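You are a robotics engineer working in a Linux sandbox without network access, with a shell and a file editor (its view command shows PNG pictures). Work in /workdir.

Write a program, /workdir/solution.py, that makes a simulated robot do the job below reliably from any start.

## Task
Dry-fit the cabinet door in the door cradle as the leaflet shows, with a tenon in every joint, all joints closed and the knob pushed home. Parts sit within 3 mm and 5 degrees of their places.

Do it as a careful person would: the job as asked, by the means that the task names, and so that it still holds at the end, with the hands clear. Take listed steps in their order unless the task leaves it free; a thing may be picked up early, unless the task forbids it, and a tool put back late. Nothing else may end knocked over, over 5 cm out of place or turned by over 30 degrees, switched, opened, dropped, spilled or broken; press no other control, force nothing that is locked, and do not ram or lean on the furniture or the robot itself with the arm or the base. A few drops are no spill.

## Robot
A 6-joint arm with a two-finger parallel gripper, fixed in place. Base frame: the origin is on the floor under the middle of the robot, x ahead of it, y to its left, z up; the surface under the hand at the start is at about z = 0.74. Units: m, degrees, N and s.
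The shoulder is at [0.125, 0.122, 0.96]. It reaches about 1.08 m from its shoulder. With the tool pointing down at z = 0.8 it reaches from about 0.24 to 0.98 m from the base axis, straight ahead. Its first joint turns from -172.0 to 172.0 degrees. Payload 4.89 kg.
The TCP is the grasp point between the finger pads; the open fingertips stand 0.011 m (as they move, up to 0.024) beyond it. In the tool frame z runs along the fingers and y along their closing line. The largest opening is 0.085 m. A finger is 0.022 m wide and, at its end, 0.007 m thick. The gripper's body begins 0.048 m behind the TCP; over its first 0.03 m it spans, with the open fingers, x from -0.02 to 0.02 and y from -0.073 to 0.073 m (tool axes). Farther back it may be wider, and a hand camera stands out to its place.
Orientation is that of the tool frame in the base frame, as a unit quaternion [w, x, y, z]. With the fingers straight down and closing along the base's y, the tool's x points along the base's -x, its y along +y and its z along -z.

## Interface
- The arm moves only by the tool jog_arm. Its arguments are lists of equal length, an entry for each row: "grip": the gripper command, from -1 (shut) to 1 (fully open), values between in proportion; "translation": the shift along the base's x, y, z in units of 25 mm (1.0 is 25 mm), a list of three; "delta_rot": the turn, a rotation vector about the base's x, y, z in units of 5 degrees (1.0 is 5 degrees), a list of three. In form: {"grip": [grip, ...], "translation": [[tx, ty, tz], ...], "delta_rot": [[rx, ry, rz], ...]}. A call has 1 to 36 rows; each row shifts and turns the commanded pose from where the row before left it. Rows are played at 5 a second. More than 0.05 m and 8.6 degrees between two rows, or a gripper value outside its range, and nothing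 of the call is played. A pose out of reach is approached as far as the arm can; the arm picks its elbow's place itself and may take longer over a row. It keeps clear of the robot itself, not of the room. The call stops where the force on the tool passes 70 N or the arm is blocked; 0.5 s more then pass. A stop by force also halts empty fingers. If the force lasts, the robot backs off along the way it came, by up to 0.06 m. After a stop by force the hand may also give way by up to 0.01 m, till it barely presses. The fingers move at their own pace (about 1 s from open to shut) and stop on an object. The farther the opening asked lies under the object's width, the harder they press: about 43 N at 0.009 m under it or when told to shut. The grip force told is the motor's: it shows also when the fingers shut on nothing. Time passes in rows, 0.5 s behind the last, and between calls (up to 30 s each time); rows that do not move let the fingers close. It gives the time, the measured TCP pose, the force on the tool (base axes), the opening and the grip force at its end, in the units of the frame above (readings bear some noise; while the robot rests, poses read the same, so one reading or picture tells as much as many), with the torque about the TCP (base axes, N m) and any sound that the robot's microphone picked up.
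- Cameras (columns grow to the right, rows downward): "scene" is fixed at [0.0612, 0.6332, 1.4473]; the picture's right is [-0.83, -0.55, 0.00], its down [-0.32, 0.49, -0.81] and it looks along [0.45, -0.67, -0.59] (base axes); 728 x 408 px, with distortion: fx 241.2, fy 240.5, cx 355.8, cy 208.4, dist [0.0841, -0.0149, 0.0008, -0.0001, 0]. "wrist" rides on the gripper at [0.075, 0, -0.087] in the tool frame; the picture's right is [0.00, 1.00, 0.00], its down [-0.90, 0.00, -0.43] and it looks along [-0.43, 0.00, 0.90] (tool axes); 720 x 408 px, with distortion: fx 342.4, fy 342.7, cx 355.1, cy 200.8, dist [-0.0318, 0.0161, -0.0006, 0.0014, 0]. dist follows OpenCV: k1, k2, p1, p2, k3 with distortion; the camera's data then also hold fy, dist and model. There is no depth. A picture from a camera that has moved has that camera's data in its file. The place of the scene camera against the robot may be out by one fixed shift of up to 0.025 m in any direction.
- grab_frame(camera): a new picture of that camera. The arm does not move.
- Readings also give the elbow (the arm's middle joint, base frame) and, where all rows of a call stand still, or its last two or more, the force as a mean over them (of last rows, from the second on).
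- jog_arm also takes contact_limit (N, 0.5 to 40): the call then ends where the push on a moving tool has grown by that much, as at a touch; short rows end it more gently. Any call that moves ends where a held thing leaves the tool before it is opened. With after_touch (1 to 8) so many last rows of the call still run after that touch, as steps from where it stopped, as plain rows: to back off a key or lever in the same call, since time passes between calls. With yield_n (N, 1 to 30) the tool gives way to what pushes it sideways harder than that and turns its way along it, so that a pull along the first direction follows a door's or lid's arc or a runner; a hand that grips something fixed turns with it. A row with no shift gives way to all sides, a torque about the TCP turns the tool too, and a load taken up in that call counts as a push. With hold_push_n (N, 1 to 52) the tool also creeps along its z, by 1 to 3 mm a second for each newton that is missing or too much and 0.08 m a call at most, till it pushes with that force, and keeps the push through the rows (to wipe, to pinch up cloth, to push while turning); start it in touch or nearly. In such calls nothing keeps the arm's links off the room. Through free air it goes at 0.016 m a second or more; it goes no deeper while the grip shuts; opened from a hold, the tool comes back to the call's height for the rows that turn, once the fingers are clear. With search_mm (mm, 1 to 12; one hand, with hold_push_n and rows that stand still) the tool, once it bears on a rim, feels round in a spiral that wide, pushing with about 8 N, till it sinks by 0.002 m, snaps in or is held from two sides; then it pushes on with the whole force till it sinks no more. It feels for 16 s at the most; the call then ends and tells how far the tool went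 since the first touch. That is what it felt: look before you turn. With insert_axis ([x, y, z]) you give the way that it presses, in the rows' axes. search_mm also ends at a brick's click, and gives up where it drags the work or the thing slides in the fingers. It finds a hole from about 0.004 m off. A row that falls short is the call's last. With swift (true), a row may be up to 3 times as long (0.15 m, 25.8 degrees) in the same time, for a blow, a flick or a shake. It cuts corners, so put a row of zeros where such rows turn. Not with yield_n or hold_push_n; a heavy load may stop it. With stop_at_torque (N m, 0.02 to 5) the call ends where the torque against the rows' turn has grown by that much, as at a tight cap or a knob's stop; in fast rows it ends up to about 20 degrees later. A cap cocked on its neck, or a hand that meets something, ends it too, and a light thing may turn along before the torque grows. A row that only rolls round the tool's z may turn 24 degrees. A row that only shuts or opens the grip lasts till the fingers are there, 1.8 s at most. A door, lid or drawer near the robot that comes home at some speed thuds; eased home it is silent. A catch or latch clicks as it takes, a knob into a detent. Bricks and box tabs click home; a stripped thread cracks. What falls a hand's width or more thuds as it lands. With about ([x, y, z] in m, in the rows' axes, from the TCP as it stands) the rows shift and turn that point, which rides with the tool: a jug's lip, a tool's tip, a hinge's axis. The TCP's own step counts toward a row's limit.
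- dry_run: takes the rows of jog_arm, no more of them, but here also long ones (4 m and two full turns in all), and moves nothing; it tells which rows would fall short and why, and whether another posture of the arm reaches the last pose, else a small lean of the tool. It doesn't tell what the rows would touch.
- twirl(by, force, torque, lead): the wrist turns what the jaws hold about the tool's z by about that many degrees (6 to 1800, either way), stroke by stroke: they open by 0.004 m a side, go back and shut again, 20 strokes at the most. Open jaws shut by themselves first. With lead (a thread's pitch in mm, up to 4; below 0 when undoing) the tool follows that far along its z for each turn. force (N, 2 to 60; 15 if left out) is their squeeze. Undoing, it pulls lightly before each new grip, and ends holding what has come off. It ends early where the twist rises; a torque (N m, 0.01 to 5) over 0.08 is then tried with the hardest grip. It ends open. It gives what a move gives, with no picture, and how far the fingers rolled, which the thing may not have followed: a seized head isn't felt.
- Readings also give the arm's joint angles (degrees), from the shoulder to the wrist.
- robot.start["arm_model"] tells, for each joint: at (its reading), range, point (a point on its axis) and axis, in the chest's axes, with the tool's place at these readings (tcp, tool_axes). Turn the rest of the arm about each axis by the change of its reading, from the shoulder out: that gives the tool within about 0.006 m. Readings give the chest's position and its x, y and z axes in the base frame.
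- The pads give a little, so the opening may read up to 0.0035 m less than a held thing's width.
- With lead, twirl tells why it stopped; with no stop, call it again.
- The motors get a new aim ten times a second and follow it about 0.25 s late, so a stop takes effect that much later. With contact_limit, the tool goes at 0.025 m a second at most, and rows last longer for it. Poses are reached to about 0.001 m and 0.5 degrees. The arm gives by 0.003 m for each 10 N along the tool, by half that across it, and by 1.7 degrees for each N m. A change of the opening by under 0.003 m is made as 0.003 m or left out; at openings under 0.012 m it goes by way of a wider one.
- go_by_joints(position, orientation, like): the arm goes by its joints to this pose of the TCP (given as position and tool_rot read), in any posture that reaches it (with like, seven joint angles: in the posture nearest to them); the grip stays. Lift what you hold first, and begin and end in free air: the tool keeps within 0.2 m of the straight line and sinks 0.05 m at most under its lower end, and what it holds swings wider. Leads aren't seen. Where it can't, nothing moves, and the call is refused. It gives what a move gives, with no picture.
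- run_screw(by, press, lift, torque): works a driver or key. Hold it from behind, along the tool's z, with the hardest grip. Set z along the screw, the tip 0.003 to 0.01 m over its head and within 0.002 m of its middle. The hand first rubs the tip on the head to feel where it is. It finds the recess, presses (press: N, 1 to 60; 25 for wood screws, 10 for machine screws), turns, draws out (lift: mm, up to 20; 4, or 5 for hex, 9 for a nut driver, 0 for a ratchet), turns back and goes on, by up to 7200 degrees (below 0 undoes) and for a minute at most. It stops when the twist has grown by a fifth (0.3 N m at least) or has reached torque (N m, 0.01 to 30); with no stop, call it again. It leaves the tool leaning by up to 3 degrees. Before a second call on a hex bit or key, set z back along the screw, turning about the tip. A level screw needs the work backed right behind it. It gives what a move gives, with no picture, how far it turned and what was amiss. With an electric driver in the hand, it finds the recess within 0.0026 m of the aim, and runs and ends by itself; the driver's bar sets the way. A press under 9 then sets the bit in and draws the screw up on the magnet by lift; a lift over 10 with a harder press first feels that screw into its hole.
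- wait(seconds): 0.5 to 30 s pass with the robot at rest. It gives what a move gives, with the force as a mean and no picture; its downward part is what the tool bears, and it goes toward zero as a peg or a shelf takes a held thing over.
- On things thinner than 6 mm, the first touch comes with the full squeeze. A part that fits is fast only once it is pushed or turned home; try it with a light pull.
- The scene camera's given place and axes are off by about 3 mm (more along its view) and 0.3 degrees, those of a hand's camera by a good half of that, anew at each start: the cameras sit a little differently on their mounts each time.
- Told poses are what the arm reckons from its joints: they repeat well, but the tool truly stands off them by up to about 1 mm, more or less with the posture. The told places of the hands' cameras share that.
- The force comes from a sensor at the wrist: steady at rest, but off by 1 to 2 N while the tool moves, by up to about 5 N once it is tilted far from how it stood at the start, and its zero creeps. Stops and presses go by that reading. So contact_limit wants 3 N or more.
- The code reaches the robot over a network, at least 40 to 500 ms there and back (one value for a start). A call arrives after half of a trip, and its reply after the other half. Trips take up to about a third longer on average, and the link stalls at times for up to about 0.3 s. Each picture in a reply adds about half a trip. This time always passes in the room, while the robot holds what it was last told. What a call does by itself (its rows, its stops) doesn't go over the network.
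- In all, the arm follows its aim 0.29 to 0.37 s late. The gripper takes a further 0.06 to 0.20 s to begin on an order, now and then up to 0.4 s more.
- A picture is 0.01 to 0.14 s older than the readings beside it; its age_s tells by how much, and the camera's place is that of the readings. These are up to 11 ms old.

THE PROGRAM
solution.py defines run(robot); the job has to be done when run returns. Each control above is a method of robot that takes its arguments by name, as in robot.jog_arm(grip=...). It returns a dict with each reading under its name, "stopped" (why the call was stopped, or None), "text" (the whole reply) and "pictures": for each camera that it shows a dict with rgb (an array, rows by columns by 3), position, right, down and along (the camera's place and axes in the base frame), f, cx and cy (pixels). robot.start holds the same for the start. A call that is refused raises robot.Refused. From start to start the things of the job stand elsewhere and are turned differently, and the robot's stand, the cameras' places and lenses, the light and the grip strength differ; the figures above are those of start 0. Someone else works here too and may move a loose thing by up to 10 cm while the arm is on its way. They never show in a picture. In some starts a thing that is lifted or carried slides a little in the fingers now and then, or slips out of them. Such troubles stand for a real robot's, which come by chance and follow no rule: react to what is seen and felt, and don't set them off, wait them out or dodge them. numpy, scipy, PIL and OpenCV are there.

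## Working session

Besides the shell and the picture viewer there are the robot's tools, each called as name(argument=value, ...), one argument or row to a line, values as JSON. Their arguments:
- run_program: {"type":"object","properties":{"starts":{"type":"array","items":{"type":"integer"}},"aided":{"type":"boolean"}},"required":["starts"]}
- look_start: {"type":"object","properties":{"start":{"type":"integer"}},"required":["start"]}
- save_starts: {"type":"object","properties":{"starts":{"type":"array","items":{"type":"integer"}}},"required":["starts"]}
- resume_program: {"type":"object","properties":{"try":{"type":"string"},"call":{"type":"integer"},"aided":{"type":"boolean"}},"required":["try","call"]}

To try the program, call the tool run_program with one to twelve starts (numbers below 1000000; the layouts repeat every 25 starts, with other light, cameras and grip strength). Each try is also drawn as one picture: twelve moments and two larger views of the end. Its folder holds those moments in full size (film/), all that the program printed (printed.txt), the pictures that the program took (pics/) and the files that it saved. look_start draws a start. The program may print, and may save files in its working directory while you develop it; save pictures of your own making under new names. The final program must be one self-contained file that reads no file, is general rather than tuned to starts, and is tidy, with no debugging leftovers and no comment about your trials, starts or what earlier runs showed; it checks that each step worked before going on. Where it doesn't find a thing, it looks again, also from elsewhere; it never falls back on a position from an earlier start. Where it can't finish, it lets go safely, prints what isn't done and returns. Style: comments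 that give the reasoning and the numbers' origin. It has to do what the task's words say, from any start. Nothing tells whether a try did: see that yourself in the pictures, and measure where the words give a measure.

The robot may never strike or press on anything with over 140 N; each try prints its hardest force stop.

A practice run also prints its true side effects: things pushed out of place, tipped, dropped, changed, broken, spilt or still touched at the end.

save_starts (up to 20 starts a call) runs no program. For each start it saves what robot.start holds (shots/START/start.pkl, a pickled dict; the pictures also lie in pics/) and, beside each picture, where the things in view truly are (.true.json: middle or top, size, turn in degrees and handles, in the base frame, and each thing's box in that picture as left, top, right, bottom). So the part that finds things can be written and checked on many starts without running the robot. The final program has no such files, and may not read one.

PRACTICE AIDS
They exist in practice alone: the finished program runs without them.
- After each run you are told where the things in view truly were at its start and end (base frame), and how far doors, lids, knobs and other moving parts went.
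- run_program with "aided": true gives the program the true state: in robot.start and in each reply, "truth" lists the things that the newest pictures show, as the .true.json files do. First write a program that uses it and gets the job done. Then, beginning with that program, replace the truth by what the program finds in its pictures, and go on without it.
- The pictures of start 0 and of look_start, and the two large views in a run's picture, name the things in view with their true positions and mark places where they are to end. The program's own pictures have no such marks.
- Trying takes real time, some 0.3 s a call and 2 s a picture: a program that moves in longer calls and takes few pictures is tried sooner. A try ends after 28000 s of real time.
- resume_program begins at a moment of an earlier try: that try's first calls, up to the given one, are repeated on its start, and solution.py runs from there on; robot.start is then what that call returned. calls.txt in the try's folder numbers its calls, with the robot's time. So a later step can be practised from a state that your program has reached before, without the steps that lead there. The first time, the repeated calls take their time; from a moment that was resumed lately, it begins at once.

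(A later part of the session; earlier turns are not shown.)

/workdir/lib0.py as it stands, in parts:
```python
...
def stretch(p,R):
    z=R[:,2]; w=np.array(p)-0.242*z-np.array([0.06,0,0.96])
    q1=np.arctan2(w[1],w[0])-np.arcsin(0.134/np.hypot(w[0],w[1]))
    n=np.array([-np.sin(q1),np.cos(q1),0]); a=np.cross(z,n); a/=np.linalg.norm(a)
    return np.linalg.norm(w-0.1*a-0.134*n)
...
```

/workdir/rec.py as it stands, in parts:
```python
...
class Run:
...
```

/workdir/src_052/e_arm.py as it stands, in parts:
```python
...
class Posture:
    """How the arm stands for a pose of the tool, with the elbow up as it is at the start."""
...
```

View /workdir/runs/056_start103/film.png

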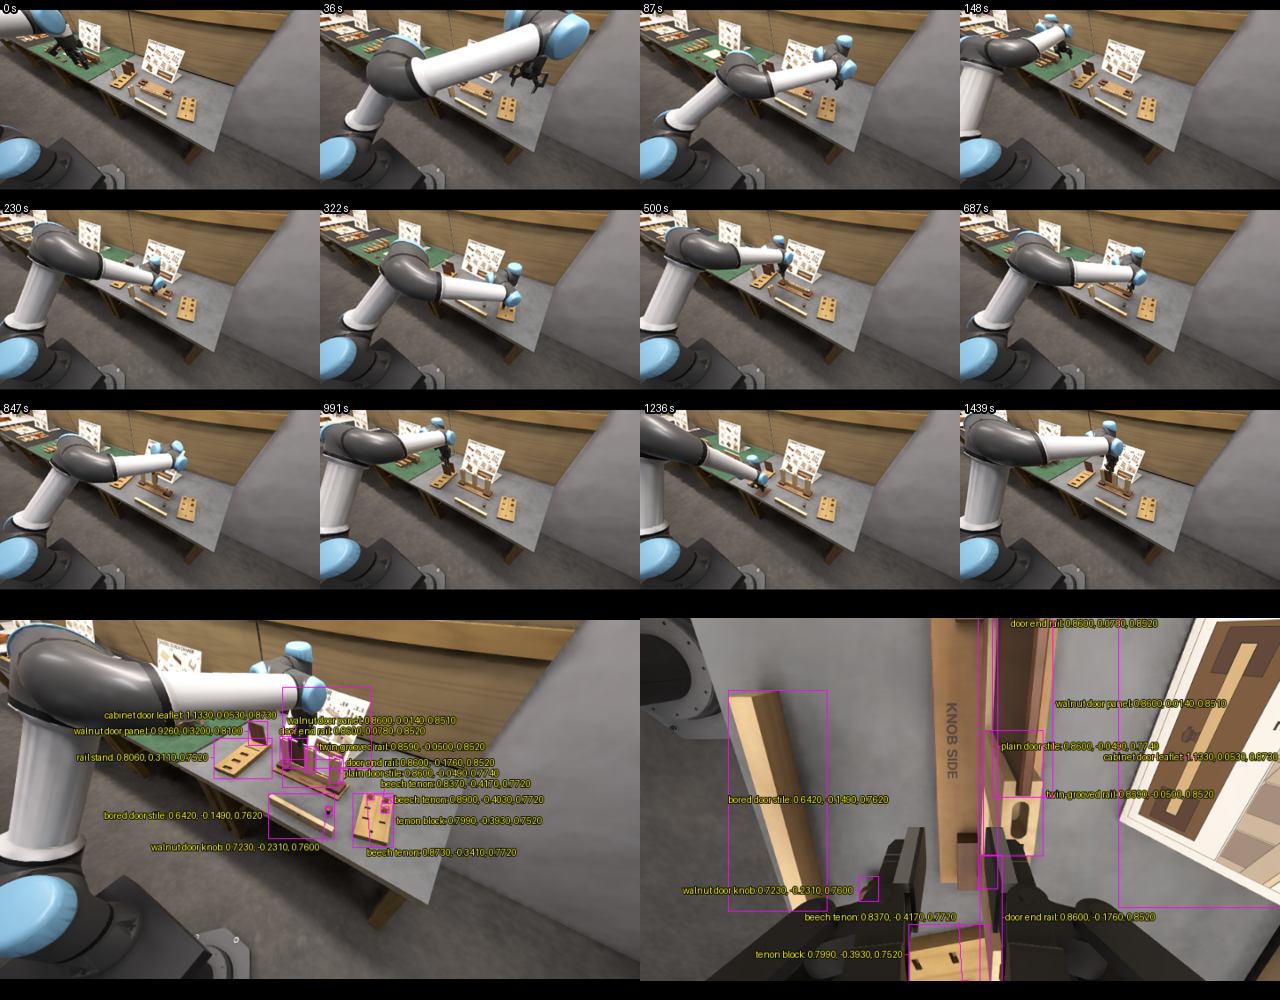

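resume_program(
  try="055_start105",
  call=624,
  aided=true,
)

```text
start 105: the program ran to its end; ended at 1679 s after 375 calls; force stops 0; side effects: none; picture: runs/057_start105/film.png
truly, at the start (base frame, m): plain door stile middle [0.73, -0.157, 0.762], turned -84.0 degrees; bored door stile middle [0.653, -0.15, 0.762], turned -95.0 degrees; door end rail middle [0.655, 0.043, 0.795], turned 129.0 degrees; beech tenon middle [0.858, -0.342, 0.772], turned -83.0 degrees; beech tenon middle [0.921, -0.399, 0.772], turned -83.0 degrees; twin-grooved rail middle [0.947, 0.061, 0.795], turned -83.0 degrees; beech tenon middle [0.866, -0.406, 0.772], turned -83.0 degrees; beech tenon middle [0.967, -0.328, 0.772], turned -83.0 degrees; door end rail middle [0.762, 0.11, 0.795], turned 25.0 degrees; beech tenon middle [0.913, -0.335, 0.772], turned -83.0 degrees; beech tenon middle [0.975, -0.392, 0.772], turned -83.0 degrees; walnut door panel middle [0.895, 0.174, 0.81], turned -99.0 degrees; walnut door panel middle [0.954, 0.165, 0.81], turned -99.0 degrees; walnut door knob middle [0.662, -0.374, 0.76], turned 123.0 degrees
truly, at the end (base frame, m): plain door stile middle [0.86, -0.1, 0.774], turned -90.0 degrees; bored door stile middle [0.653, -0.15, 0.762], turned -95.0 degrees; door end rail middle [0.86, 0.027, 0.852], turned -90.0 degrees; beech tenon middle [0.921, -0.399, 0.772], turned -83.0 degrees; twin-grooved rail middle [0.861, -0.099, 0.852], turned -90.0 degrees; beech tenon middle [0.967, -0.328, 0.772], turned -83.0 degrees; door end rail middle [0.86, -0.226, 0.852], turned 90.0 degrees; beech tenon middle [0.975, -0.392, 0.772], turned -83.0 degrees; walnut door panel middle [0.86, -0.036, 0.851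], turned -90.0 degrees; walnut door panel middle [0.954, 0.165, 0.81], turned -101.0 degrees; walnut door knob middle [0.662, -0.374, 0.76], turned 123.0 degrees; rail stand middle [0.837, 0.187, 0.752], turned -101.0 degrees; cabinet door leaflet middle [1.137, -0.141, 0.873], turned -92.0 degrees; tenon block middle [0.887, -0.371, 0.752], turned -83.0 degrees
cpu 72 MB 337 seats 8
```

```bash
cd /workdir; python3 logs.py 057; grep -h "out of reach" runs/05[2-7]_*/log.txt | cut -c1-200; grep -l "out of reach" runs/0[45]*/log.txt; cat off.py
```

```text
105 |fp! <drag panel inf 0 0 0 17 [20.11 149.99 -0.08]@626> <found 777,196,768 up -0.0 1.0 -0.0 s0.76 @671>|fp! <drag panel inf 0 0 0 31 [-99.87 170.07 0.22]@671> <found 694,216,767 up 0.0 0.9 0.4 s0.78 @719>|fp <lost@746> <found 656,171,759 up -0.0 1.0 -0.3 s0.85 @783>|fp G(0/6) <lost@818> <found 636,175,755 up 0.1 1.0 0.2 s0.83 @855>|fp G(0/6) <lost@890> <found 624,176,751 up -0.1 -1.0 0.2 s0.87 @927>|fp Q(-1 s1.44) hd1
801 TEXT out of reach, approached as far as the arm can: row 5 (row 5: the arm would meet the robot's body; short by 0.0 m and 5.0 degrees)
802 TEXT out of reach, approached as far as the arm can: row 1 (row 1: the arm would meet the robot's body; short by 0.011 m and 5.0 degrees)
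runs/042_start36/log.txt
runs/048_start75/log.txt
runs/048_start76/log.txt
runs/056_start103/log.txt
from rec import *
class FakeRobot:
    Refused=Exception
    def __init__(s):
        s.start=pickle.load(open('/workdir/shots/0/start.pkl','rb'))
def job_of(r):
    j=Job(FakeRobot()); j.things+=[Thing(SH[n],p) for n,p in r.R['things']]; j.hand.room=r.R['room']
    j.bench.cradle=[t for t in j.things if t.shape is CRADLE][0]
    j.hand.room=room_round(j.cradle)
    for s,i in zip(j.seats,r.R['seats']): s.part=None if i is None else j.things[i]
    for s in j.seats:
        if s.part: s.part.fixed=True
    return j
def set_tool(j,p,opening=85):
    q=Rotation.from_matrix(p[:3,:3]).as_quat(); j.arm.reading=dict(j.arm.reading,position=p[:3,3]/1000,tool_rot=[q[3],*q[:3]],grip_width=opening/1000)
```

```bash
cd /workdir; grep -h -B2 -A3 "out of reach" runs/042_start36/log.txt runs/048_start7[56]/log.txt | cut -c1-220; cat > t11.py <<'E'
from off import *
r=Run('056_start103')
for v in r.R['views']:
    if 795<v['call']<816:
        p=Posture(v['tool']); print(v['call'],v['tool'][:3,3].round(0),v['tool'][:3,2].round(2),v['tool'][:3,0].round(2),p.stretch.round(),p.roll.round(),p.wrist.round(),p.forearm_end.round(),p.elbow.round(), (v['tool'][:3,2]@p.across).round(2))
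E
python3 t11.py; cat src/b_shapes.py | sed -n 1,246p
```

```text
465 TEXT heard: thud
465 fell end rail [836.25 403.11 948.93]
466 TEXT out of reach, approached as far as the arm can: row 3 (row 3: joint 3 at its end (1 is at the shoulder); short by 0.007 m and 0.0 degrees)
483 hunt 1.73
483 guess [837.28 402.67 795.39] [0.00 0.01 -1.00]
498 hunt 1.96
--
833 hunt 1.88
833 guess [-185.01 302.86 735.97] [0.05 -0.90 -0.43]
834 TEXT out of reach, approached as far as the arm can: row 19 (row 19: the arm would meet the robot's body; short by 0.013 m and 2.0 degrees)
835 TEXT out of reach, approached as far as the arm can: row 1 (row 1: the arm would meet the robot's body; short by 0.026 m and 5.0 degrees)
836 TEXT out of reach, approached as far as the arm can: row 1 (row 1: the arm would meet the robot's body; short by 0.023 m and 5.0 degrees)
837 TEXT out of reach, approached as far as the arm can: row 1 (row 1: the arm would meet the robot's body; short by 0.031 m and 1.0 degrees)
838 TEXT out of reach, approached as far as the arm can: row 1 (row 1: the arm would meet the robot's body; short by 0.031 m and 1.0 degrees)
838 hunt 1.88
838 guess [-185.01 302.86 735.97] [0.05 -0.90 -0.43]
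839 TEXT out of reach, approached as far as the arm can: row 1 (row 1: the arm would meet the robot's body; short by 0.03 m and 4.0 degrees)
840 TEXT out of reach, approached as far as the arm can: row 1 (row 1: the arm would meet the robot's body; short by 0.027 m and 5.0 degrees)
841 TEXT out of reach, approached as far as the arm can: row 1 (row 1: the arm would meet the robot's body; short by 0.023 m and 5.0 degrees)
842 TEXT out of reach, approached as far as the arm can: row 1 (row 1: the arm would meet the robot's body; short by 0.031 m and 1.0 degrees)
843 TEXT out of reach, approached as far as the arm can: row 1 (row 1: the arm would meet the robot's body; short by 0.031 m and 1.0 degrees)
843 failed left the fingers")
<run_path>.Slipped: the part left the fingers

--
<run_path>.Failed: the panel is lost

844 TEXT out of reach, approached as far as the arm can: row 1 (row 1: the arm would meet the robot's body; short by 0.032 m and 3.0 degrees)
--
577 hunt 2.14
577 guess [-139.00 -703.05 754.70] [0.13 0.92 0.38]
590 TEXT out of reach, approached as far as the arm can: row 5 (row 5: the arm would meet the robot's body; short by 0.009 m and 5.0 degrees)
594 hunt 0.00
594 failed left the fingers")
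<run_path>.Slipped: the part left the fingers
797 [893. -90. 954.] [ 0. -0. -1.] [ 0.  1. -0.] 764.0 75.0 [ 892.  -90. 1196.] [ 760. -193. 1196.] [ 383.  -89. 1221.] 0.0
804 [ 311.  252. 1012.] [ 0.3  -0.11 -0.95] [ 0.06  0.99 -0.1 ] 333.0 125.0 [ 238.  280. 1241.] [ 231.  114. 1222.] [ -77.  -91. 1352.] -0.26
808 [505. 190. 782.] [ 0.77 -0.29 -0.57] [ 0.19  0.95 -0.24] 295.0 103.0 [319. 262. 919.] [309. 111. 847.] [ 355.  131. 1236.] -0.58
# ---------------------------------------------------------------------------------------------
# The things' shapes, measured from close pictures.  A part's origin is its middle; as it stands
# in the door, its x runs along the door, its y through the door and its z up.
# ---------------------------------------------------------------------------------------------

MORTISES = (-127.0, 0.0, 127.0)  # along a stile
MORTISE_DEPTH = 20.5
GROOVE_DEPTH = 8.0
BORE_HEIGHT = 8.5                # over the bored stile's middle, in its -y face
KNOB_HEAD = 12.8 * Z             # the middle of its head's rim, which is 27.6 mm across
CRADLE_FLOOR = 12.0              # over the table
TABLE_TOP = box(300, 1400, -900, 900, TABLE - 40, TABLE)  # wherever the bench may be
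FRONT, BACK, END = -270, 430, 600  # the bench's edges, from the cradle's middle
BENCH = box(-END, END, FRONT, BACK, -40, 0)
LETTERING = box(-41, 41, -45, -32, CRADLE_FLOOR, CRADLE_FLOOR + 1)  # KNOB SIDE, on the cradle
SHEET = turn(x=-27) @ shift(z=148.5) @ turn(x=90)  # the leaflet's face
NO_EDGES, NO_BOXES = np.empty((0, 12)), np.empty((0, 4, 4))


def line(a, b, faces, spacing):
    """Samples of a straight edge: point, direction and the normals of the faces that show it."""
    a, b = np.array(a, float), np.array(b, float)
    length = norm(b - a)
    count = max(2, round(length / spacing))
    margin = min(1.5, length / 4)  # the blur rounds the corners
    points = a + np.linspace(margin, length - margin, count)[:, None] * unit(b - a)
    return np.c_[points, np.tile(np.r_[unit(b - a), faces[0], faces[-1]], (count, 1))]


def box_edges(solid, spacing):
    edges = []
    for along, i, j in ((0, 1, 2), (1, 2, 0), (2, 0, 1)):
        for s, t in itertools.product((-1, 1), repeat=2):
            faces = s * np.eye(3)[i], t * np.eye(3)[j]
            ends = [apply(solid, faces[0] + faces[1] + e * np.eye(3)[along]) for e in (-1, 1)]
            edges.append(line(*ends, faces, spacing))
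    return np.vstack(edges)


def moved_edges(pose, edges):
    result = (edges.reshape(-1, 4, 3) @ pose[:3, :3].T).reshape(-1, 12)
    result[:, :3] += pose[:3, 3]
    return result


def ring_sides(ring):
    return zip(ring, np.roll(ring, -1, axis=0))


def rectangle(face, length, width, spacing):
    """The rim of a square-cornered hole round the origin of `face`, whose z is the normal."""
    ring = [(length * x / 2, width * y / 2, 0) for x, y in ((1, 1), (-1, 1), (-1, -1), (1, -1))]
    return moved_edges(face, np.vstack([line(a, b, [Z], spacing) for a, b in ring_sides(ring)]))


def oval(face, length, width):
    """The rim of a round-ended hole; a circle where length and width are the same."""
    radius, half = width / 2, (length - width) / 2
    edges = []
    for angle in np.radians(np.arange(11.25, 360, 22.5)):
        c, s = np.cos(angle), np.sin(angle)
        edges.append([np.r_[np.sign(c) * half + radius * c, radius * s, 0, -s, c, 0, Z, Z]])
    if half > 0:
        edges += [line((-half, y, 0), (half, y, 0), [Z], 3) for y in (-radius, radius)]
    return moved_edges(face, np.vstack(edges))


def turned_solid(profile):
    """Surface points of a convex turned body, given as (radius, z)."""
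    angles = np.radians(np.arange(0, 360, 7.5))
    return np.vstack([np.c_[r * np.cos(angles), r * np.sin(angles), z + 0 * angles] for r, z in profile])


class Shape:
    """Boxes (they hide things and are kept clear of), sharp edges and rounded convex bodies."""

    def __init__(self, name, boxes, edges, bodies=(), symmetries=()):
        self.name = name
        self.boxes = np.array(boxes)
        self.edges = np.vstack(edges)
        self.bodies = bodies
        self.symmetries = [np.eye(4), *symmetries]
        self.half = corners(self.boxes).max(0)


HALF_TURNS = [turn(z=180), turn(x=180), turn(y=180)]


def stile_shape(name, bored):
    solid = box(-150, 150, -10, 10, -22.5, 22.5)
    face = turn(x=180 * bored) @ shift(z=22.5)
    edges = [box_edges(solid, 5)]
    edges += [oval(face @ shift(x), 22.8, 8.8) for x in MORTISES]
    edges += [rectangle(face @ shift(x), 97, 7, 5) for x in (-63.5, 63.5)]
    if bored:
        edges.append(oval(shift(0, -10, BORE_HEIGHT) @ turn(x=90), 10, 10))
    return Shape(name, [solid], edges, symmetries=[] if bored else HALF_TURNS[:1])


def rail_shape(name, grooves, symmetries):
    solid = box(-23, 23, -10, 10, -55, 55)
    edges = [box_edges(solid, 3.5)]
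    for side in grooves:
        edges[0] = edges[0][(side * edges[0][:, 0] < 22.9) | (abs(edges[0][:, 1]) > 4.5)]
        rim, floor = side * 23, side * (23 - GROOVE_DEPTH)
        edges += [line((rim, y, -55), (rim, y, 55), [side * X], 6) for y in (-3.5, 3.5)]
        for end in (-1, 1):
            z = 55 * end
            edges += [line((rim, y, z), (floor, y, z), [end * Z], 2.5) for y in (-3.5, 3.5)]
            edges.append(line((floor, -3.5, z), (floor, 3.5, z), [end * Z], 2))
    edges += [oval(turn(x=flip) @ shift(z=55), 22.8, 8.8) for flip in (0, 180)]
    return Shape(name, [solid], edges, symmetries=symmetries)


def tenon_shape():
    """Its narrow sides are rounded in four facets; a chamfer, 1.25 mm by 1.8 mm, tapers each end."""
    angles = np.radians(np.linspace(-90, 90, 5))

    def ring(radius, z):
        half = np.c_[7 + radius * np.cos(angles), radius * np.sin(angles), z + 0 * angles]
        return np.vstack([half, half * (-1, -1, 1)])

    rim, top = ring(4, 18.2), ring(2.75, 20)
    edges = np.vstack([line(a, b, [unit(np.cross(b - a, Z))], 2) for a, b in ring_sides(rim)]
                      + [line(a, b, [Z], 2.5) for a, b in ring_sides(top)])
    return Shape("tenon", [box(-11, 11, -4, 4, -20, 20)], [edges, moved_edges(turn(x=180), edges)],
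                 [np.vstack([rim, top, -rim, -top])], HALF_TURNS)


def panel_shape():
    """Its two ends are chamfered like a tenon's."""
    end = rectangle(shift(z=62), 92.5, 3.5, 4)
    edges = [box_edges(box(-47.5, 47.5, -3, 3, -60.2, 60.2), 4), end, moved_edges(turn(x=180), end)]
    return Shape("panel", [box(-47.5, 47.5, -3, 3, -62, 62)], edges, symmetries=HALF_TURNS)


def knob_shape():
    """The knob stands on its peg: 14 mm of peg, then the collar, the neck and the head."""
    profiles = ([(3.9, -20), (4.55, -19.3), (4.55, -6)],
                [(8.7, -6.2), (8.7, -3.6), (6.4, -1)],
                [(6.4, -1), (6.4, 5)],
                [(6.4, 4), (11.4, 7.1), (13.8, 9.1), (13.8, 16.6), (7, 19.5), (0.1, 20)])
    boxes = [box(-5, 5, -5, 5, -20, -6), box(-9, 9, -9, 9, -6, 6), box(-14, 14, -14, 14, 6, 20)]
    return Shape("knob", boxes, [NO_EDGES], [turned_solid(p) for p in profiles],
                 [turn(z=angle) for angle in range(30, 360, 30)])


def cradle_shape():
    """The origin is on the table; the side marked KNOB SIDE is -y."""
    plate, top = box(-180, 180, -55, 55, 0, CRADLE_FLOOR), 34
    boxes, edges = [plate], [box_edges(plate, 8)]
    outline = [(105, -34), (171.5, -34), (171.5, 34), (105, 34),
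               (105, 11), (151, 11), (151, -11), (105, -11)]
    for end in (np.eye(4), turn(z=180)):
        boxes += [end @ box(*plan, CRADLE_FLOOR, top)
                  for plan in ((105, 171.5, -34, -11), (105, 171.5, 11, 34), (151, 171.5, -11, 11))]
        edges += [moved_edges(end, line((*a, top), (*b, top), [Z], 3.5)) for a, b in ring_sides(outline)]
    return Shape("cradle", boxes, edges)


def block_shape():
    solid = box(-60, 60, -110, 110, -12, 12)
    return Shape("tenon block", [solid], [box_edges(solid, 6), oval(shift(0, -80, 12), 11, 11)])


def stand_shape():
    solid = box(-60, 60, -145, 145, -12, 12)
    pockets = [rectangle(shift(0, y, 12), 48, 22, 6) for y in (0, -60, -120)]
    return Shape("stand", [solid], [box_edges(solid, 7), *pockets])


def leaflet_shape():
    """An A3 card that leans back on a prop; the origin is the middle of its front lower edge."""
    boxes = [SHEET @ box(-215, 215, -148.5, 153, -8, 2), box(-210, 210, 75, 195, 0, 135)]
    return Shape("leaflet", boxes, [NO_EDGES])


PLAIN_STILE = stile_shape("plain stile", bored=False)
BORED_STILE = stile_shape("bored stile", bored=True)
END_RAIL = rail_shape("end rail", [1], [turn(x=180)])
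TWIN_RAIL = rail_shape("twin-grooved rail", [-1, 1], HALF_TURNS)
TENON, PANEL, KNOB = tenon_shape(), panel_shape(), knob_shape()
CRADLE, BLOCK, STAND, LEAFLET = cradle_shape(), block_shape(), stand_shape(), leaflet_shape()
# Where tenons stand in the block's sockets, and panels in the stand's slots.
HOLDERS = {(TENON, BLOCK): [(x, y, 20) for y in (-25, 30, 85) for x in (-32, 32)],
           (PANEL, STAND): [(0, 60, 58), (0, 120, 58)]}


class Thing:
    def __init__(self, shape, pose):
        self.shape = shape
        self.pose = pose
        self.fixed = shape in (CRADLE, LEAFLET)  # and so is a part, once it is in the door
        self.strayed = False                     # whether it has ever fallen or been moved

    @property
    def place(self):
        return self.pose[:3, 3]

    @property
    def boxes(self):
        return self.pose @ self.shape.boxes

    def rests_on(self, boxes):
        return clearance(shift(z=-3) @ grown(self.boxes, -1), boxes) < 0


def boxes_of(things, without=()):
    return np.concatenate([NO_BOXES] + [t.boxes for t in things if t not in without])


def bench_frame(cradle):
    """The cradle is fixed square to the bench; this is its pose with y pointing to the wall."""
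    return cradle.pose @ turn(z=180 * (cradle.pose[0, 1] < 0))


# The wrist camera's nominal place in the tool frame, from the robot's description.
CAMERA = shift(75, 0, -87.2) @ turn(y=-25.5) @ turn(z=90)
DOWN = turn(y=180)  # the tool pointing down, its camera on the -x side


def fingertip(opening):
    """How far the fingertips stand beyond the TCP: they swing on links of 57 mm, 11 to 24 mm."""
    return np.sqrt(57.0 ** 2 - (opening / 2 - 6) ** 2) - 33


def finger_boxes(opening):
    """Both fingers in the tool frame: pad, its back, and the inner and outer links."""
    y, tip = opening / 2, fingertip(opening)
    finger = np.array([
        box(-11, 11, y, y + 7.5, tip - 38, tip),
        box(-8, 8, y + 7, y + 14, tip - 38, tip - 9),
        box(-14, 14, y + 2, y + 32, tip - 57, tip - 37),
        rod(np.array([0, y + 7.5, tip - 44]), np.array([0, 13, -77]), X, 20, 6, 6),
        rod(np.array([0, y + 25.5, tip - 51]), np.array([0, 55 + y / 6, -64 - y / 2]), X, 11, 7, 7)])
    return np.concatenate([finger, turn(z=180) @ finger])


@functools.cache
def hand_boxes(opening):
    """The fingers, the palm with its links, the gripper's base, the camera and its bracket."""
    body = [box(-20, 20, -62, 62, -95, -62), box(-40, 40, -42, 42, -190, -72),
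            CAMERA @ box(-24, 24, -24, 24, -30, 4), box(30, 85, -10, 10, -135, -100)]
    return np.concatenate([finger_boxes(opening), body])
```

```bash
cd /workdir; cat src/a_geometry.py src/c_vision.py
```

```text
"""Dry-fit the cabinet door in its cradle, in the order of the leaflet.

The program keeps a model of every thing on the bench and fits the models' edges to the pictures
of the wrist camera.  Each part is looked at just before it is taken, again in the hand and again
where it was put.  Lengths are in mm and angles in degrees; a pose is a 4 x 4 matrix.
"""
import contextlib
import copy
import functools
import heapq
import itertools

import cv2
import numpy as np
from numpy.linalg import inv, norm
from scipy import fft
from scipy.spatial.transform import Rotation

TABLE = 740.0
X, Y, Z = np.eye(3)
UPRIGHT = np.eye(4)


class Failed(Exception):
    """A step did not work; the text tells what was seen or felt."""


# ---------------------------------------------------------------------------------------------
# Poses and boxes
# ---------------------------------------------------------------------------------------------

def shift(x=0.0, y=0.0, z=0.0):
    pose = np.eye(4)
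    pose[:3, 3] = x, y, z
    return pose


def turn(x=0.0, y=0.0, z=0.0):
    """The pose that turns by this rotation vector."""
    pose = np.eye(4)
    pose[:3, :3] = cv2.Rodrigues(np.radians([x, y, z]))[0]
    return pose


def apply(pose, points):
    return np.asarray(points) @ pose[:3, :3].T + pose[:3, 3]


def rotation_between(a, b):
    """The rotation vector, in base axes, that turns pose a into pose b."""
    return Rotation.from_matrix(b[:3, :3] @ a[:3, :3].T).as_rotvec(degrees=True)


def nudged(pose, step):
    """The pose after a shift (step[:3]) and a turn about its origin (step[3:]), in base axes."""
    result = turn(*step[3:]) @ pose
    result[:3, 3] = pose[:3, 3] + step[:3]
    return result


def about(point, turned):
    """The turn made about this point instead of the origin."""
    return shift(*point) @ turned @ shift(*np.negative(point))


def between(a, b, share):
    return nudged(a, share * np.r_[b[:3, 3] - a[:3, 3], rotation_between(a, b)])


def heading(pose):
    return np.degrees(np.arctan2(pose[1, 0], pose[0, 0]))


def unit(vectors):
    return vectors / np.maximum(norm(vectors, axis=-1, keepdims=True), 1e-9)


def righting(axis):
    """The rotation vector that turns this unit vector straight up."""
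    return np.degrees(np.arccos(min(1, axis[2]))) * unit(np.cross(axis, Z))


def box(x0, x1, y0, y1, z0, z1):
    """A box is the matrix that maps the cube from -1 to 1 onto it, so a pose can multiply it."""
    scale = np.diag([abs(x1 - x0) / 2, abs(y1 - y0) / 2, abs(z1 - z0) / 2, 1])
    return shift((x0 + x1) / 2, (y0 + y1) / 2, (z0 + z1) / 2) @ scale


def rod(a, b, across, half_width, half_depth, overhang=0.0):
    """The box along the line from a to b whose width lies in the direction `across`."""
    along = unit(b - a)
    result = shift(*(a + b) / 2)
    result[:3, :3] = np.c_[along * (norm(b - a) / 2 + overhang), across * half_width,
                           np.cross(along, across) * half_depth]
    return result


def grown(boxes, margin):
    result = np.array(boxes)
    result[..., :3, :3] *= 1 + margin / norm(result[..., :3, :3], axis=-2, keepdims=True)
    return result


def corners(boxes):
    cube = np.array([(*signs, 1) for signs in itertools.product((-1, 1), repeat=3)])
    return (boxes @ cube.T)[..., :3, :].swapaxes(-1, -2).reshape(-1, 3)


def clearance(these, those, enough=40.0):
    """The least gap between two sets of boxes (below 0: overlap), by separating axes."""
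    extent_a, extent_b = abs(these[:, :3, :3]).sum(2), abs(those[:, :3, :3]).sum(2)
    apart = abs(these[:, None, :3, 3] - those[:, :3, 3]) - extent_a[:, None] - extent_b
    i, j = np.nonzero(apart.max(2) < enough)
    if len(i) == 0:
        return enough
    a, b = these[i, :3, :3], those[j, :3, :3]
    edges_a, edges_b = unit(a.swapaxes(1, 2)), unit(b.swapaxes(1, 2))
    crossed = np.cross(edges_a[:, :, None], edges_b[:, None]).reshape(-1, 9, 3)
    # Parallel edges span no axis; the small term puts a harmless one in its place.
    axes = unit(np.concatenate([edges_a, edges_b, crossed + 1e-6 * Z], axis=1))
    offset = (these[i, :3, 3] - those[j, :3, 3])[..., None]
    gaps = abs(axes @ offset)[..., 0] - abs(axes @ a).sum(2) - abs(axes @ b).sum(2)
    return min(enough, gaps.max(1).min())


def first_hit(eye, rays, boxes):
    """After how many of its lengths each ray from the eye meets a box; inf if it meets none."""
    into = inv(boxes)
    start = (into[:, :3, :3] @ eye + into[:, :3, 3])[:, None]
    rays = rays @ into[:, :3, :3].swapaxes(1, 2) + 1e-12
    near, far = (-1 - start) / rays, (1 - start) / rays
    enter, leave = np.minimum(near, far).max(2), np.maximum(near, far).min(2)
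    return np.where((enter < leave) & (leave > 0), enter, np.inf).min(0)


# ---------------------------------------------------------------------------------------------
# Seeing: fitting a shape's edges to the wrist camera's pictures
# ---------------------------------------------------------------------------------------------

class Lens:
    """The wrist camera's optics, and its mount, which differs a little from the told one."""

    def __init__(self, picture):
        self.focal = np.array([picture["f"], picture["fy"]])
        self.centre = np.array([picture["cx"], picture["cy"]])
        self.distortion = picture["dist"]
        self.size = np.array(picture["rgb"].shape[1::-1])
        self.mount = CAMERA

    def project(self, points):
        """Pixels of points in the camera's frame; those far out of view land far outside."""
        x, y = np.clip(points[:, :2] / np.maximum(points[:, 2:], 1e-3), -2, 2).T
        k1, k2, p1, p2, k3 = self.distortion
        r2 = x * x + y * y
        radial = 1 + r2 * (k1 + r2 * (k2 + r2 * k3))
        return self.centre + self.focal * np.c_[
            x * radial + 2 * p1 * x * y + p2 * (r2 + 2 * x * x),
            y * radial + 2 * p2 * x * y + p1 * (r2 + 2 * y * y)]

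    def rays(self, pixels):
        """The way back: for each pixel, the point at depth 1."""
        points = np.c_[(pixels - self.centre) / self.focal, np.ones(len(pixels))]
        for _ in range(3):
            points[:, :2] += (pixels - self.project(points)) / self.focal
        return points

    def shows(self, pixels, border=4):
        return ((pixels > border) & (pixels < self.size - 1 - border)).all(1)


def outline(thing, project):
    """Samples (point, direction) along the silhouette of a thing's rounded bodies."""
    clouds = [apply(thing.pose, body) for body in thing.shape.bodies]
    pixels = [project(cloud).astype(np.float32) for cloud in clouds]
    hulls = [cv2.convexHull(p, returnPoints=False)[:, 0] for p in pixels]
    result = []
    for k, (cloud, hull) in enumerate(zip(clouds, hulls)):
        ring = np.r_[hull, hull[0]]
        run = np.r_[0, np.cumsum(norm(np.diff(pixels[k][ring], axis=0), axis=1))]
        marks = np.arange(1, run[-1] - 1, max(2.5, run[-1] / 70))
        before, points, after = (
            np.array([np.interp(marks + d, run, c) for c in cloud[ring].T]).T for d in (-1, 0, 1))
        others = [p[h] for i, (p, h) in enumerate(zip(pixels, hulls)) if i != k]
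        free = [all(cv2.pointPolygonTest(other, tuple(pixel), True) < -1 for other in others)
                for pixel in project(points)]
        result.append(np.c_[points, unit(after - before)][np.array(free, bool)])
    return result


class View:
    """One picture of the wrist camera, with the tool's pose and the fingers that are in it."""

    def __init__(self, lens, picture, position, opening):
        self.lens = lens
        # The camera's axes are told with more digits than the tool's own orientation.
        axes = np.array([picture["right"], picture["down"], picture["along"]]).T
        self.tool = shift(*position)
        self.tool[:3, :3] = Rotation.from_matrix(axes).as_matrix() @ CAMERA[:3, :3].T
        self.fingers = self.tool @ grown(finger_boxes(opening), 1.0)
        self.held, self.held_boxes = None, NO_BOXES
        self.image = cv2.GaussianBlur(picture["rgb"].astype(np.float32), (0, 0), 0.7)
        # An edge is as sure as it stands out from the grain, which the median slope measures.
        self.grain = max(1.0, np.median(norm(self.image[:, 1:] - self.image[:, :-1], axis=2)))

    @property
    def camera(self):
        return self.tool @ self.lens.mount

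    def project(self, points):
        return self.lens.project(apply(inv(self.camera), points))

    def sample(self, pixels):
        pixels = pixels.astype(np.float32)
        return cv2.remap(self.image, pixels[..., 0], pixels[..., 1], cv2.INTER_CUBIC,
                         borderMode=cv2.BORDER_REPLICATE)

    def unmasked(self):
        """1 where the picture shows the room, 0 where it shows the fingers."""
        mask = np.ones(self.image.shape[:2], np.uint8)
        for finger in self.fingers:
            cv2.fillConvexPoly(mask, cv2.convexHull(self.project(corners(finger)).astype(np.int32)), 0)
        return cv2.erode(mask, np.ones((9, 9)), borderValue=0)

    def sees(self, points, obstacles):
        eye, blockers = self.camera[:3, 3], np.concatenate([self.fingers, obstacles])
        return self.lens.shows(self.project(points)) & (first_hit(eye, points - eye, blockers) >= 1)

    def edges(self, thing, things):
        """The samples (point, direction) of a thing's edges that this picture can show."""
        edges = moved_edges(thing.pose, thing.shape.edges)
        to_eye = unit(self.camera[:3, 3] - edges[:, :3])
        facing = np.maximum((edges[:, 6:9] * to_eye).sum(1), (edges[:, 9:] * to_eye).sum(1))
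        edges = np.vstack([edges[facing > 0.12, :6], *outline(thing, self.project)])
        # Shrunk a little, the boxes do not hide the edges that lie in their own faces.
        solids = boxes_of(things, [thing, self.held])
        solids = grown(np.concatenate([solids, boxes_of([] if thing.shape.bodies else [thing])]), -0.3)
        if thing is not self.held:
            solids = np.concatenate([solids, self.held_boxes])
        return edges[self.sees(edges[:, :3], solids)]


class Tracks:
    """For each edge sample in a view: the picture's slope along a short track across the edge,
    and how far along that track (px) a step of the thing or of the camera's mount moves it."""

    STEP = 0.5

    def __init__(self, view, thing, things, reach):
        edges = view.edges(thing, things)
        self.count = len(edges)
        if self.count == 0:
            return
        into = inv(view.camera)
        self.points, local = edges[:, :3], apply(into, edges[:, :3])
        self.pixels = view.lens.project(local)
        along = unit(view.project(self.points + 0.1 * edges[:, 3:]) - self.pixels)
        self.across = along[:, ::-1] * (-1, 1)
        pull = np.c_[self.across, -(self.across * local[:, :2]).sum(1) / local[:, 2]]
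        pull *= view.lens.focal[0] / local[:, 2:]
        force = pull @ into[:3, :3]
        self.by_thing = np.c_[force, np.radians(np.cross(self.points - thing.place, force))]
        self.by_mount = -np.c_[pull, np.radians(np.cross(local, pull))]

        spots = np.arange(-reach - 1, reach + 1.1, self.STEP)
        tracks = self.pixels[:, None] + spots[:, None] * self.across[:, None]
        colours = np.mean([view.sample(tracks + d * along[:, None]) for d in (-1, 0, 1)], axis=0)
        self.spots = spots[1:-1]
        self.slope = norm(colours[:, 2:] - colours[:, :-2], axis=2) / view.grain
        self.ridges = np.zeros_like(self.slope)
        middle = self.slope[:, 1:-1]
        self.ridges[:, 1:-1] = middle * (middle >= self.slope[:, 2:]) * (middle > self.slope[:, :-2])

    def nearest(self, reach):
        """Where the likeliest edge lies on each track (px), and how sure it is (0 to 1)."""
        sure = sureness(self.ridges)
        best = (sure * np.exp(-0.5 * (self.spots / (0.6 * reach)) ** 2)).argmax(1)
        best, rows = np.clip(best, 1, len(self.spots) - 2), np.arange(self.count)
        a, b, c = (self.slope[rows, best + d] for d in (-1, 0, 1))
        offsets = self.spots[best] + self.STEP * (a - c) / (2 * np.minimum(a - 2 * b + c, -1e-6))
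        return np.clip(offsets, -reach - 1, reach + 1), sure[rows, best]


def sureness(slope):
    """Half sure at three times the grain; beyond that a stronger edge counts little more."""
    return slope ** 2 / (slope ** 2 + 9)


def tracks_of(thing, views, things, reach):
    return [t for t in (Tracks(view, thing, things, reach) for view in views) if t.count]


def support(thing, views, things):
    """For each edge sample in view: how well the picture bears it out (0 to 1), and the
    direction in which it pins the thing down."""
    rows = [np.empty((0, 4))]
    for tracks in tracks_of(thing, views, things, 2):
        offsets, sure = tracks.nearest(2)
        rows.append(np.c_[sure * np.exp(-0.5 * (offsets / 0.8) ** 2), unit(tracks.by_thing[:, :3])])
    rows = np.vstack(rows)
    return rows[:, 0], rows[:, 1:]


def agreement(thing, views, things):
    """The share of a thing's edges in view that the pictures bear out."""
    scores, _ = support(thing, views, things)
    return scores.sum() / max(len(scores), 12)


def weakest_agreement(thing, views, things):
    """The same for the level direction that is borne out least: a model that has slid along
    some long edge still agrees well on the whole, but not here."""
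    scores, directions = support(thing, views, things)
    level = directions[:, :2]
    shares = np.linalg.solve(level.T @ level + np.eye(2), level.T @ (scores[:, None] * level))
    return np.linalg.eigvals(shares).real.min()


def likelihood(thing, views, things):
    """The weakest agreement, with some allowance where the whole agrees well: a walnut panel's
    ends hardly show before the cradle or another panel."""
    weakest = weakest_agreement(thing, views, things)
    return np.clip(agreement(thing, views, things) - 0.18, weakest, weakest + 0.15)


def bore_contrast(pose, views, things):
    """How much a stile at this pose differs, where the bore should be, from its face on either side;
    None if no view shows that spot.  A bore may be dark, or half lit and so no darker on the whole."""
    disc = np.array([(x, -10.3, BORE_HEIGHT + z) for x in range(-5, 6) for z in range(-5, 6) if np.hypot(x, z) <= 5])
    points, contrasts = apply(pose, np.vstack([disc, disc - 14 * X, disc + 14 * X])), []
    for view in views:
        squarely = -unit(view.camera[:3, 3] - points[0]) @ pose[:3, 1] > 0.2
        if squarely and view.sees(points, boxes_of(things)).all():
            bore, left, right = view.sample(view.project(points).reshape(3, -1, 2))[..., 0]
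            contrasts.append(np.sqrt(np.mean((2 * bore / (left + right) - 1) ** 2)))
    return max(contrasts, default=None)


def evidence(thing, views, things):
    """A sum for telling like shapes apart: edges that show add to it, missing ones take away."""
    return (support(thing, views, things)[0] - 0.35).sum()


def freedom(frame, shifts, turns, pivot=None):
    """How a pose is expected to stray: the columns are one standard deviation along and about
    each axis of `frame`.  The turns are about the point `pivot`, given from the pose's origin."""
    axes = frame[:3, :3]
    result = np.zeros((6, 6))
    result[:3, :3], result[3:, 3:] = axes * shifts, axes * turns
    if pivot is not None:
        result[:3, 3:] = np.cross(pivot, np.radians(result[3:, 3:].T)).T
    return result


def on_level(shifts, heading_spread, rise=0.0):
    """The spread of a thing that rests on a level top, whose height is known to `rise`."""
    return freedom(UPRIGHT, (shifts, shifts, rise), (0, 0, heading_spread))


def resting_spread(thing, shifts):
    """The spread of a thing at rest that is known to about `shifts` mm; one that rests on a level
    top keeps its tilt and nearly its height, but a panel can lean by 5 degrees in its slot."""
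    angle = np.degrees(shifts / max(60, thing.shape.half.max()))
    if thing.shape is PANEL and abs(thing.pose[2, 2]) > np.cos(np.radians(7)):
        return freedom(thing.pose, (shifts, shifts / 2, 0.3), (1.5 * shifts, 0, angle), -50 * Z)
    if abs(thing.pose[2, :3]).max() > np.cos(np.radians(1.5)):
        return on_level(shifts, angle, 0.3)
    return freedom(UPRIGHT, [shifts] * 3, [angle] * 3)


def snap(thing, views, things, spread):
    """Move a thing to the best of many trial poses; this tells close parallel edges apart."""
    reach = 30
    all_tracks = tracks_of(thing, views, things, reach)
    if not all_tracks:
        return
    moves = np.vstack([t.by_thing for t in all_tracks]) @ spread
    ridges = sureness(np.vstack([t.ridges for t in all_tracks])).astype(np.float32)
    spots, rows = all_tracks[0].spots, np.arange(len(moves))[:, None]
    random = np.random.default_rng(0)
    best = np.zeros((6, 1))
    for scatter, blur in ((1.2, 2.5), (0.4, 1.5), (0.15, 0.8)):
        bell = np.exp(-0.5 * ((spots[:, None] - spots) / blur) ** 2).astype(np.float32)
        support = np.max([np.roll(ridges, d, axis=1) * bell[0, abs(d)]
                          for d in range(-int(5 * blur), int(5 * blur) + 1)], axis=0)
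        support[:, [0, -1]] = 0
        trials = np.c_[best, np.repeat(best, 1200 // best.shape[1], axis=1)]
        trials[:, best.shape[1]:] += scatter * random.normal(size=(6, 1200))
        columns = np.rint((moves @ trials - spots[0]) / Tracks.STEP).astype(int)
        scores = support[rows, np.clip(columns, 0, len(spots) - 1)].mean(0)
        best = trials[:, np.argsort(0.004 * (trials ** 2).sum(0) - scores)[:12]]
    thing.pose = nudged(thing.pose, spread @ best[:, 0])


def adjust(spreads, views, things, reaches, strayed=(), mount_spread=np.zeros((6, 6))):
    """Robust least squares for the poses of the things in `spreads` and for the camera's mount.
    `strayed` tells, in standard deviations, how far they have come from what was expected."""
    lens, size = views[0].lens, 6 * len(spreads) + 6
    strayed = np.pad(strayed, (0, size - len(strayed)))
    for reach in reaches:
        moves, found = [], []
        for k, (thing, spread) in enumerate(spreads.items()):
            for tracks in tracks_of(thing, views, things, reach):
                moves.append(np.c_[np.pad(tracks.by_thing @ spread, ((0, 0), (6 * k, size - 12 - 6 * k))),
                                   tracks.by_mount @ mount_spread])
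                found.append(tracks.nearest(reach))
        if not moves:
            return
        moves, (offsets, sure), step = np.vstack(moves), np.hstack(found), np.zeros(size)
        for _ in range(8):
            # Neighbouring samples share their errors, so each counts as good to only 0.7 px.
            weights = sure / (1 + ((offsets - moves @ step) / (reach / 4)) ** 2) / 0.7 ** 2
            step = np.linalg.solve(moves.T @ (weights[:, None] * moves) + np.eye(size),
                                   moves.T @ (weights * offsets) - strayed)
        strayed = strayed + step
        for (thing, spread), own in zip(spreads.items(), step.reshape(-1, 6)):
            thing.pose = nudged(thing.pose, spread @ own)
        lens.mount = lens.mount @ nudged(np.eye(4), mount_spread @ step[-6:])


def fit(thing, views, things, spread, search=True):
    """Fit a thing's pose to the views; tell how well it then agrees with them."""
    start = thing.pose
    if search:
        snap(thing, views, things, spread)
    moved = np.r_[thing.place - start[:3, 3], rotation_between(start, thing.pose)]
    adjust({thing: spread}, views, things, (3, 2, 2), np.linalg.pinv(spread) @ moved)
    return agreement(thing, views, things)


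def calibrate(targets, views, things):
    """Fit the camera's mount, which is told to about 2 mm and 0.2 degrees, along with things
    that stand on the table and show in many views."""
    adjust({target: on_level(2, 0.5) for target in targets}, views, things, (6, 4, 3, 2, 2),
           mount_spread=np.diag([2, 2, 2, 0.25, 0.25, 0.25]))
```

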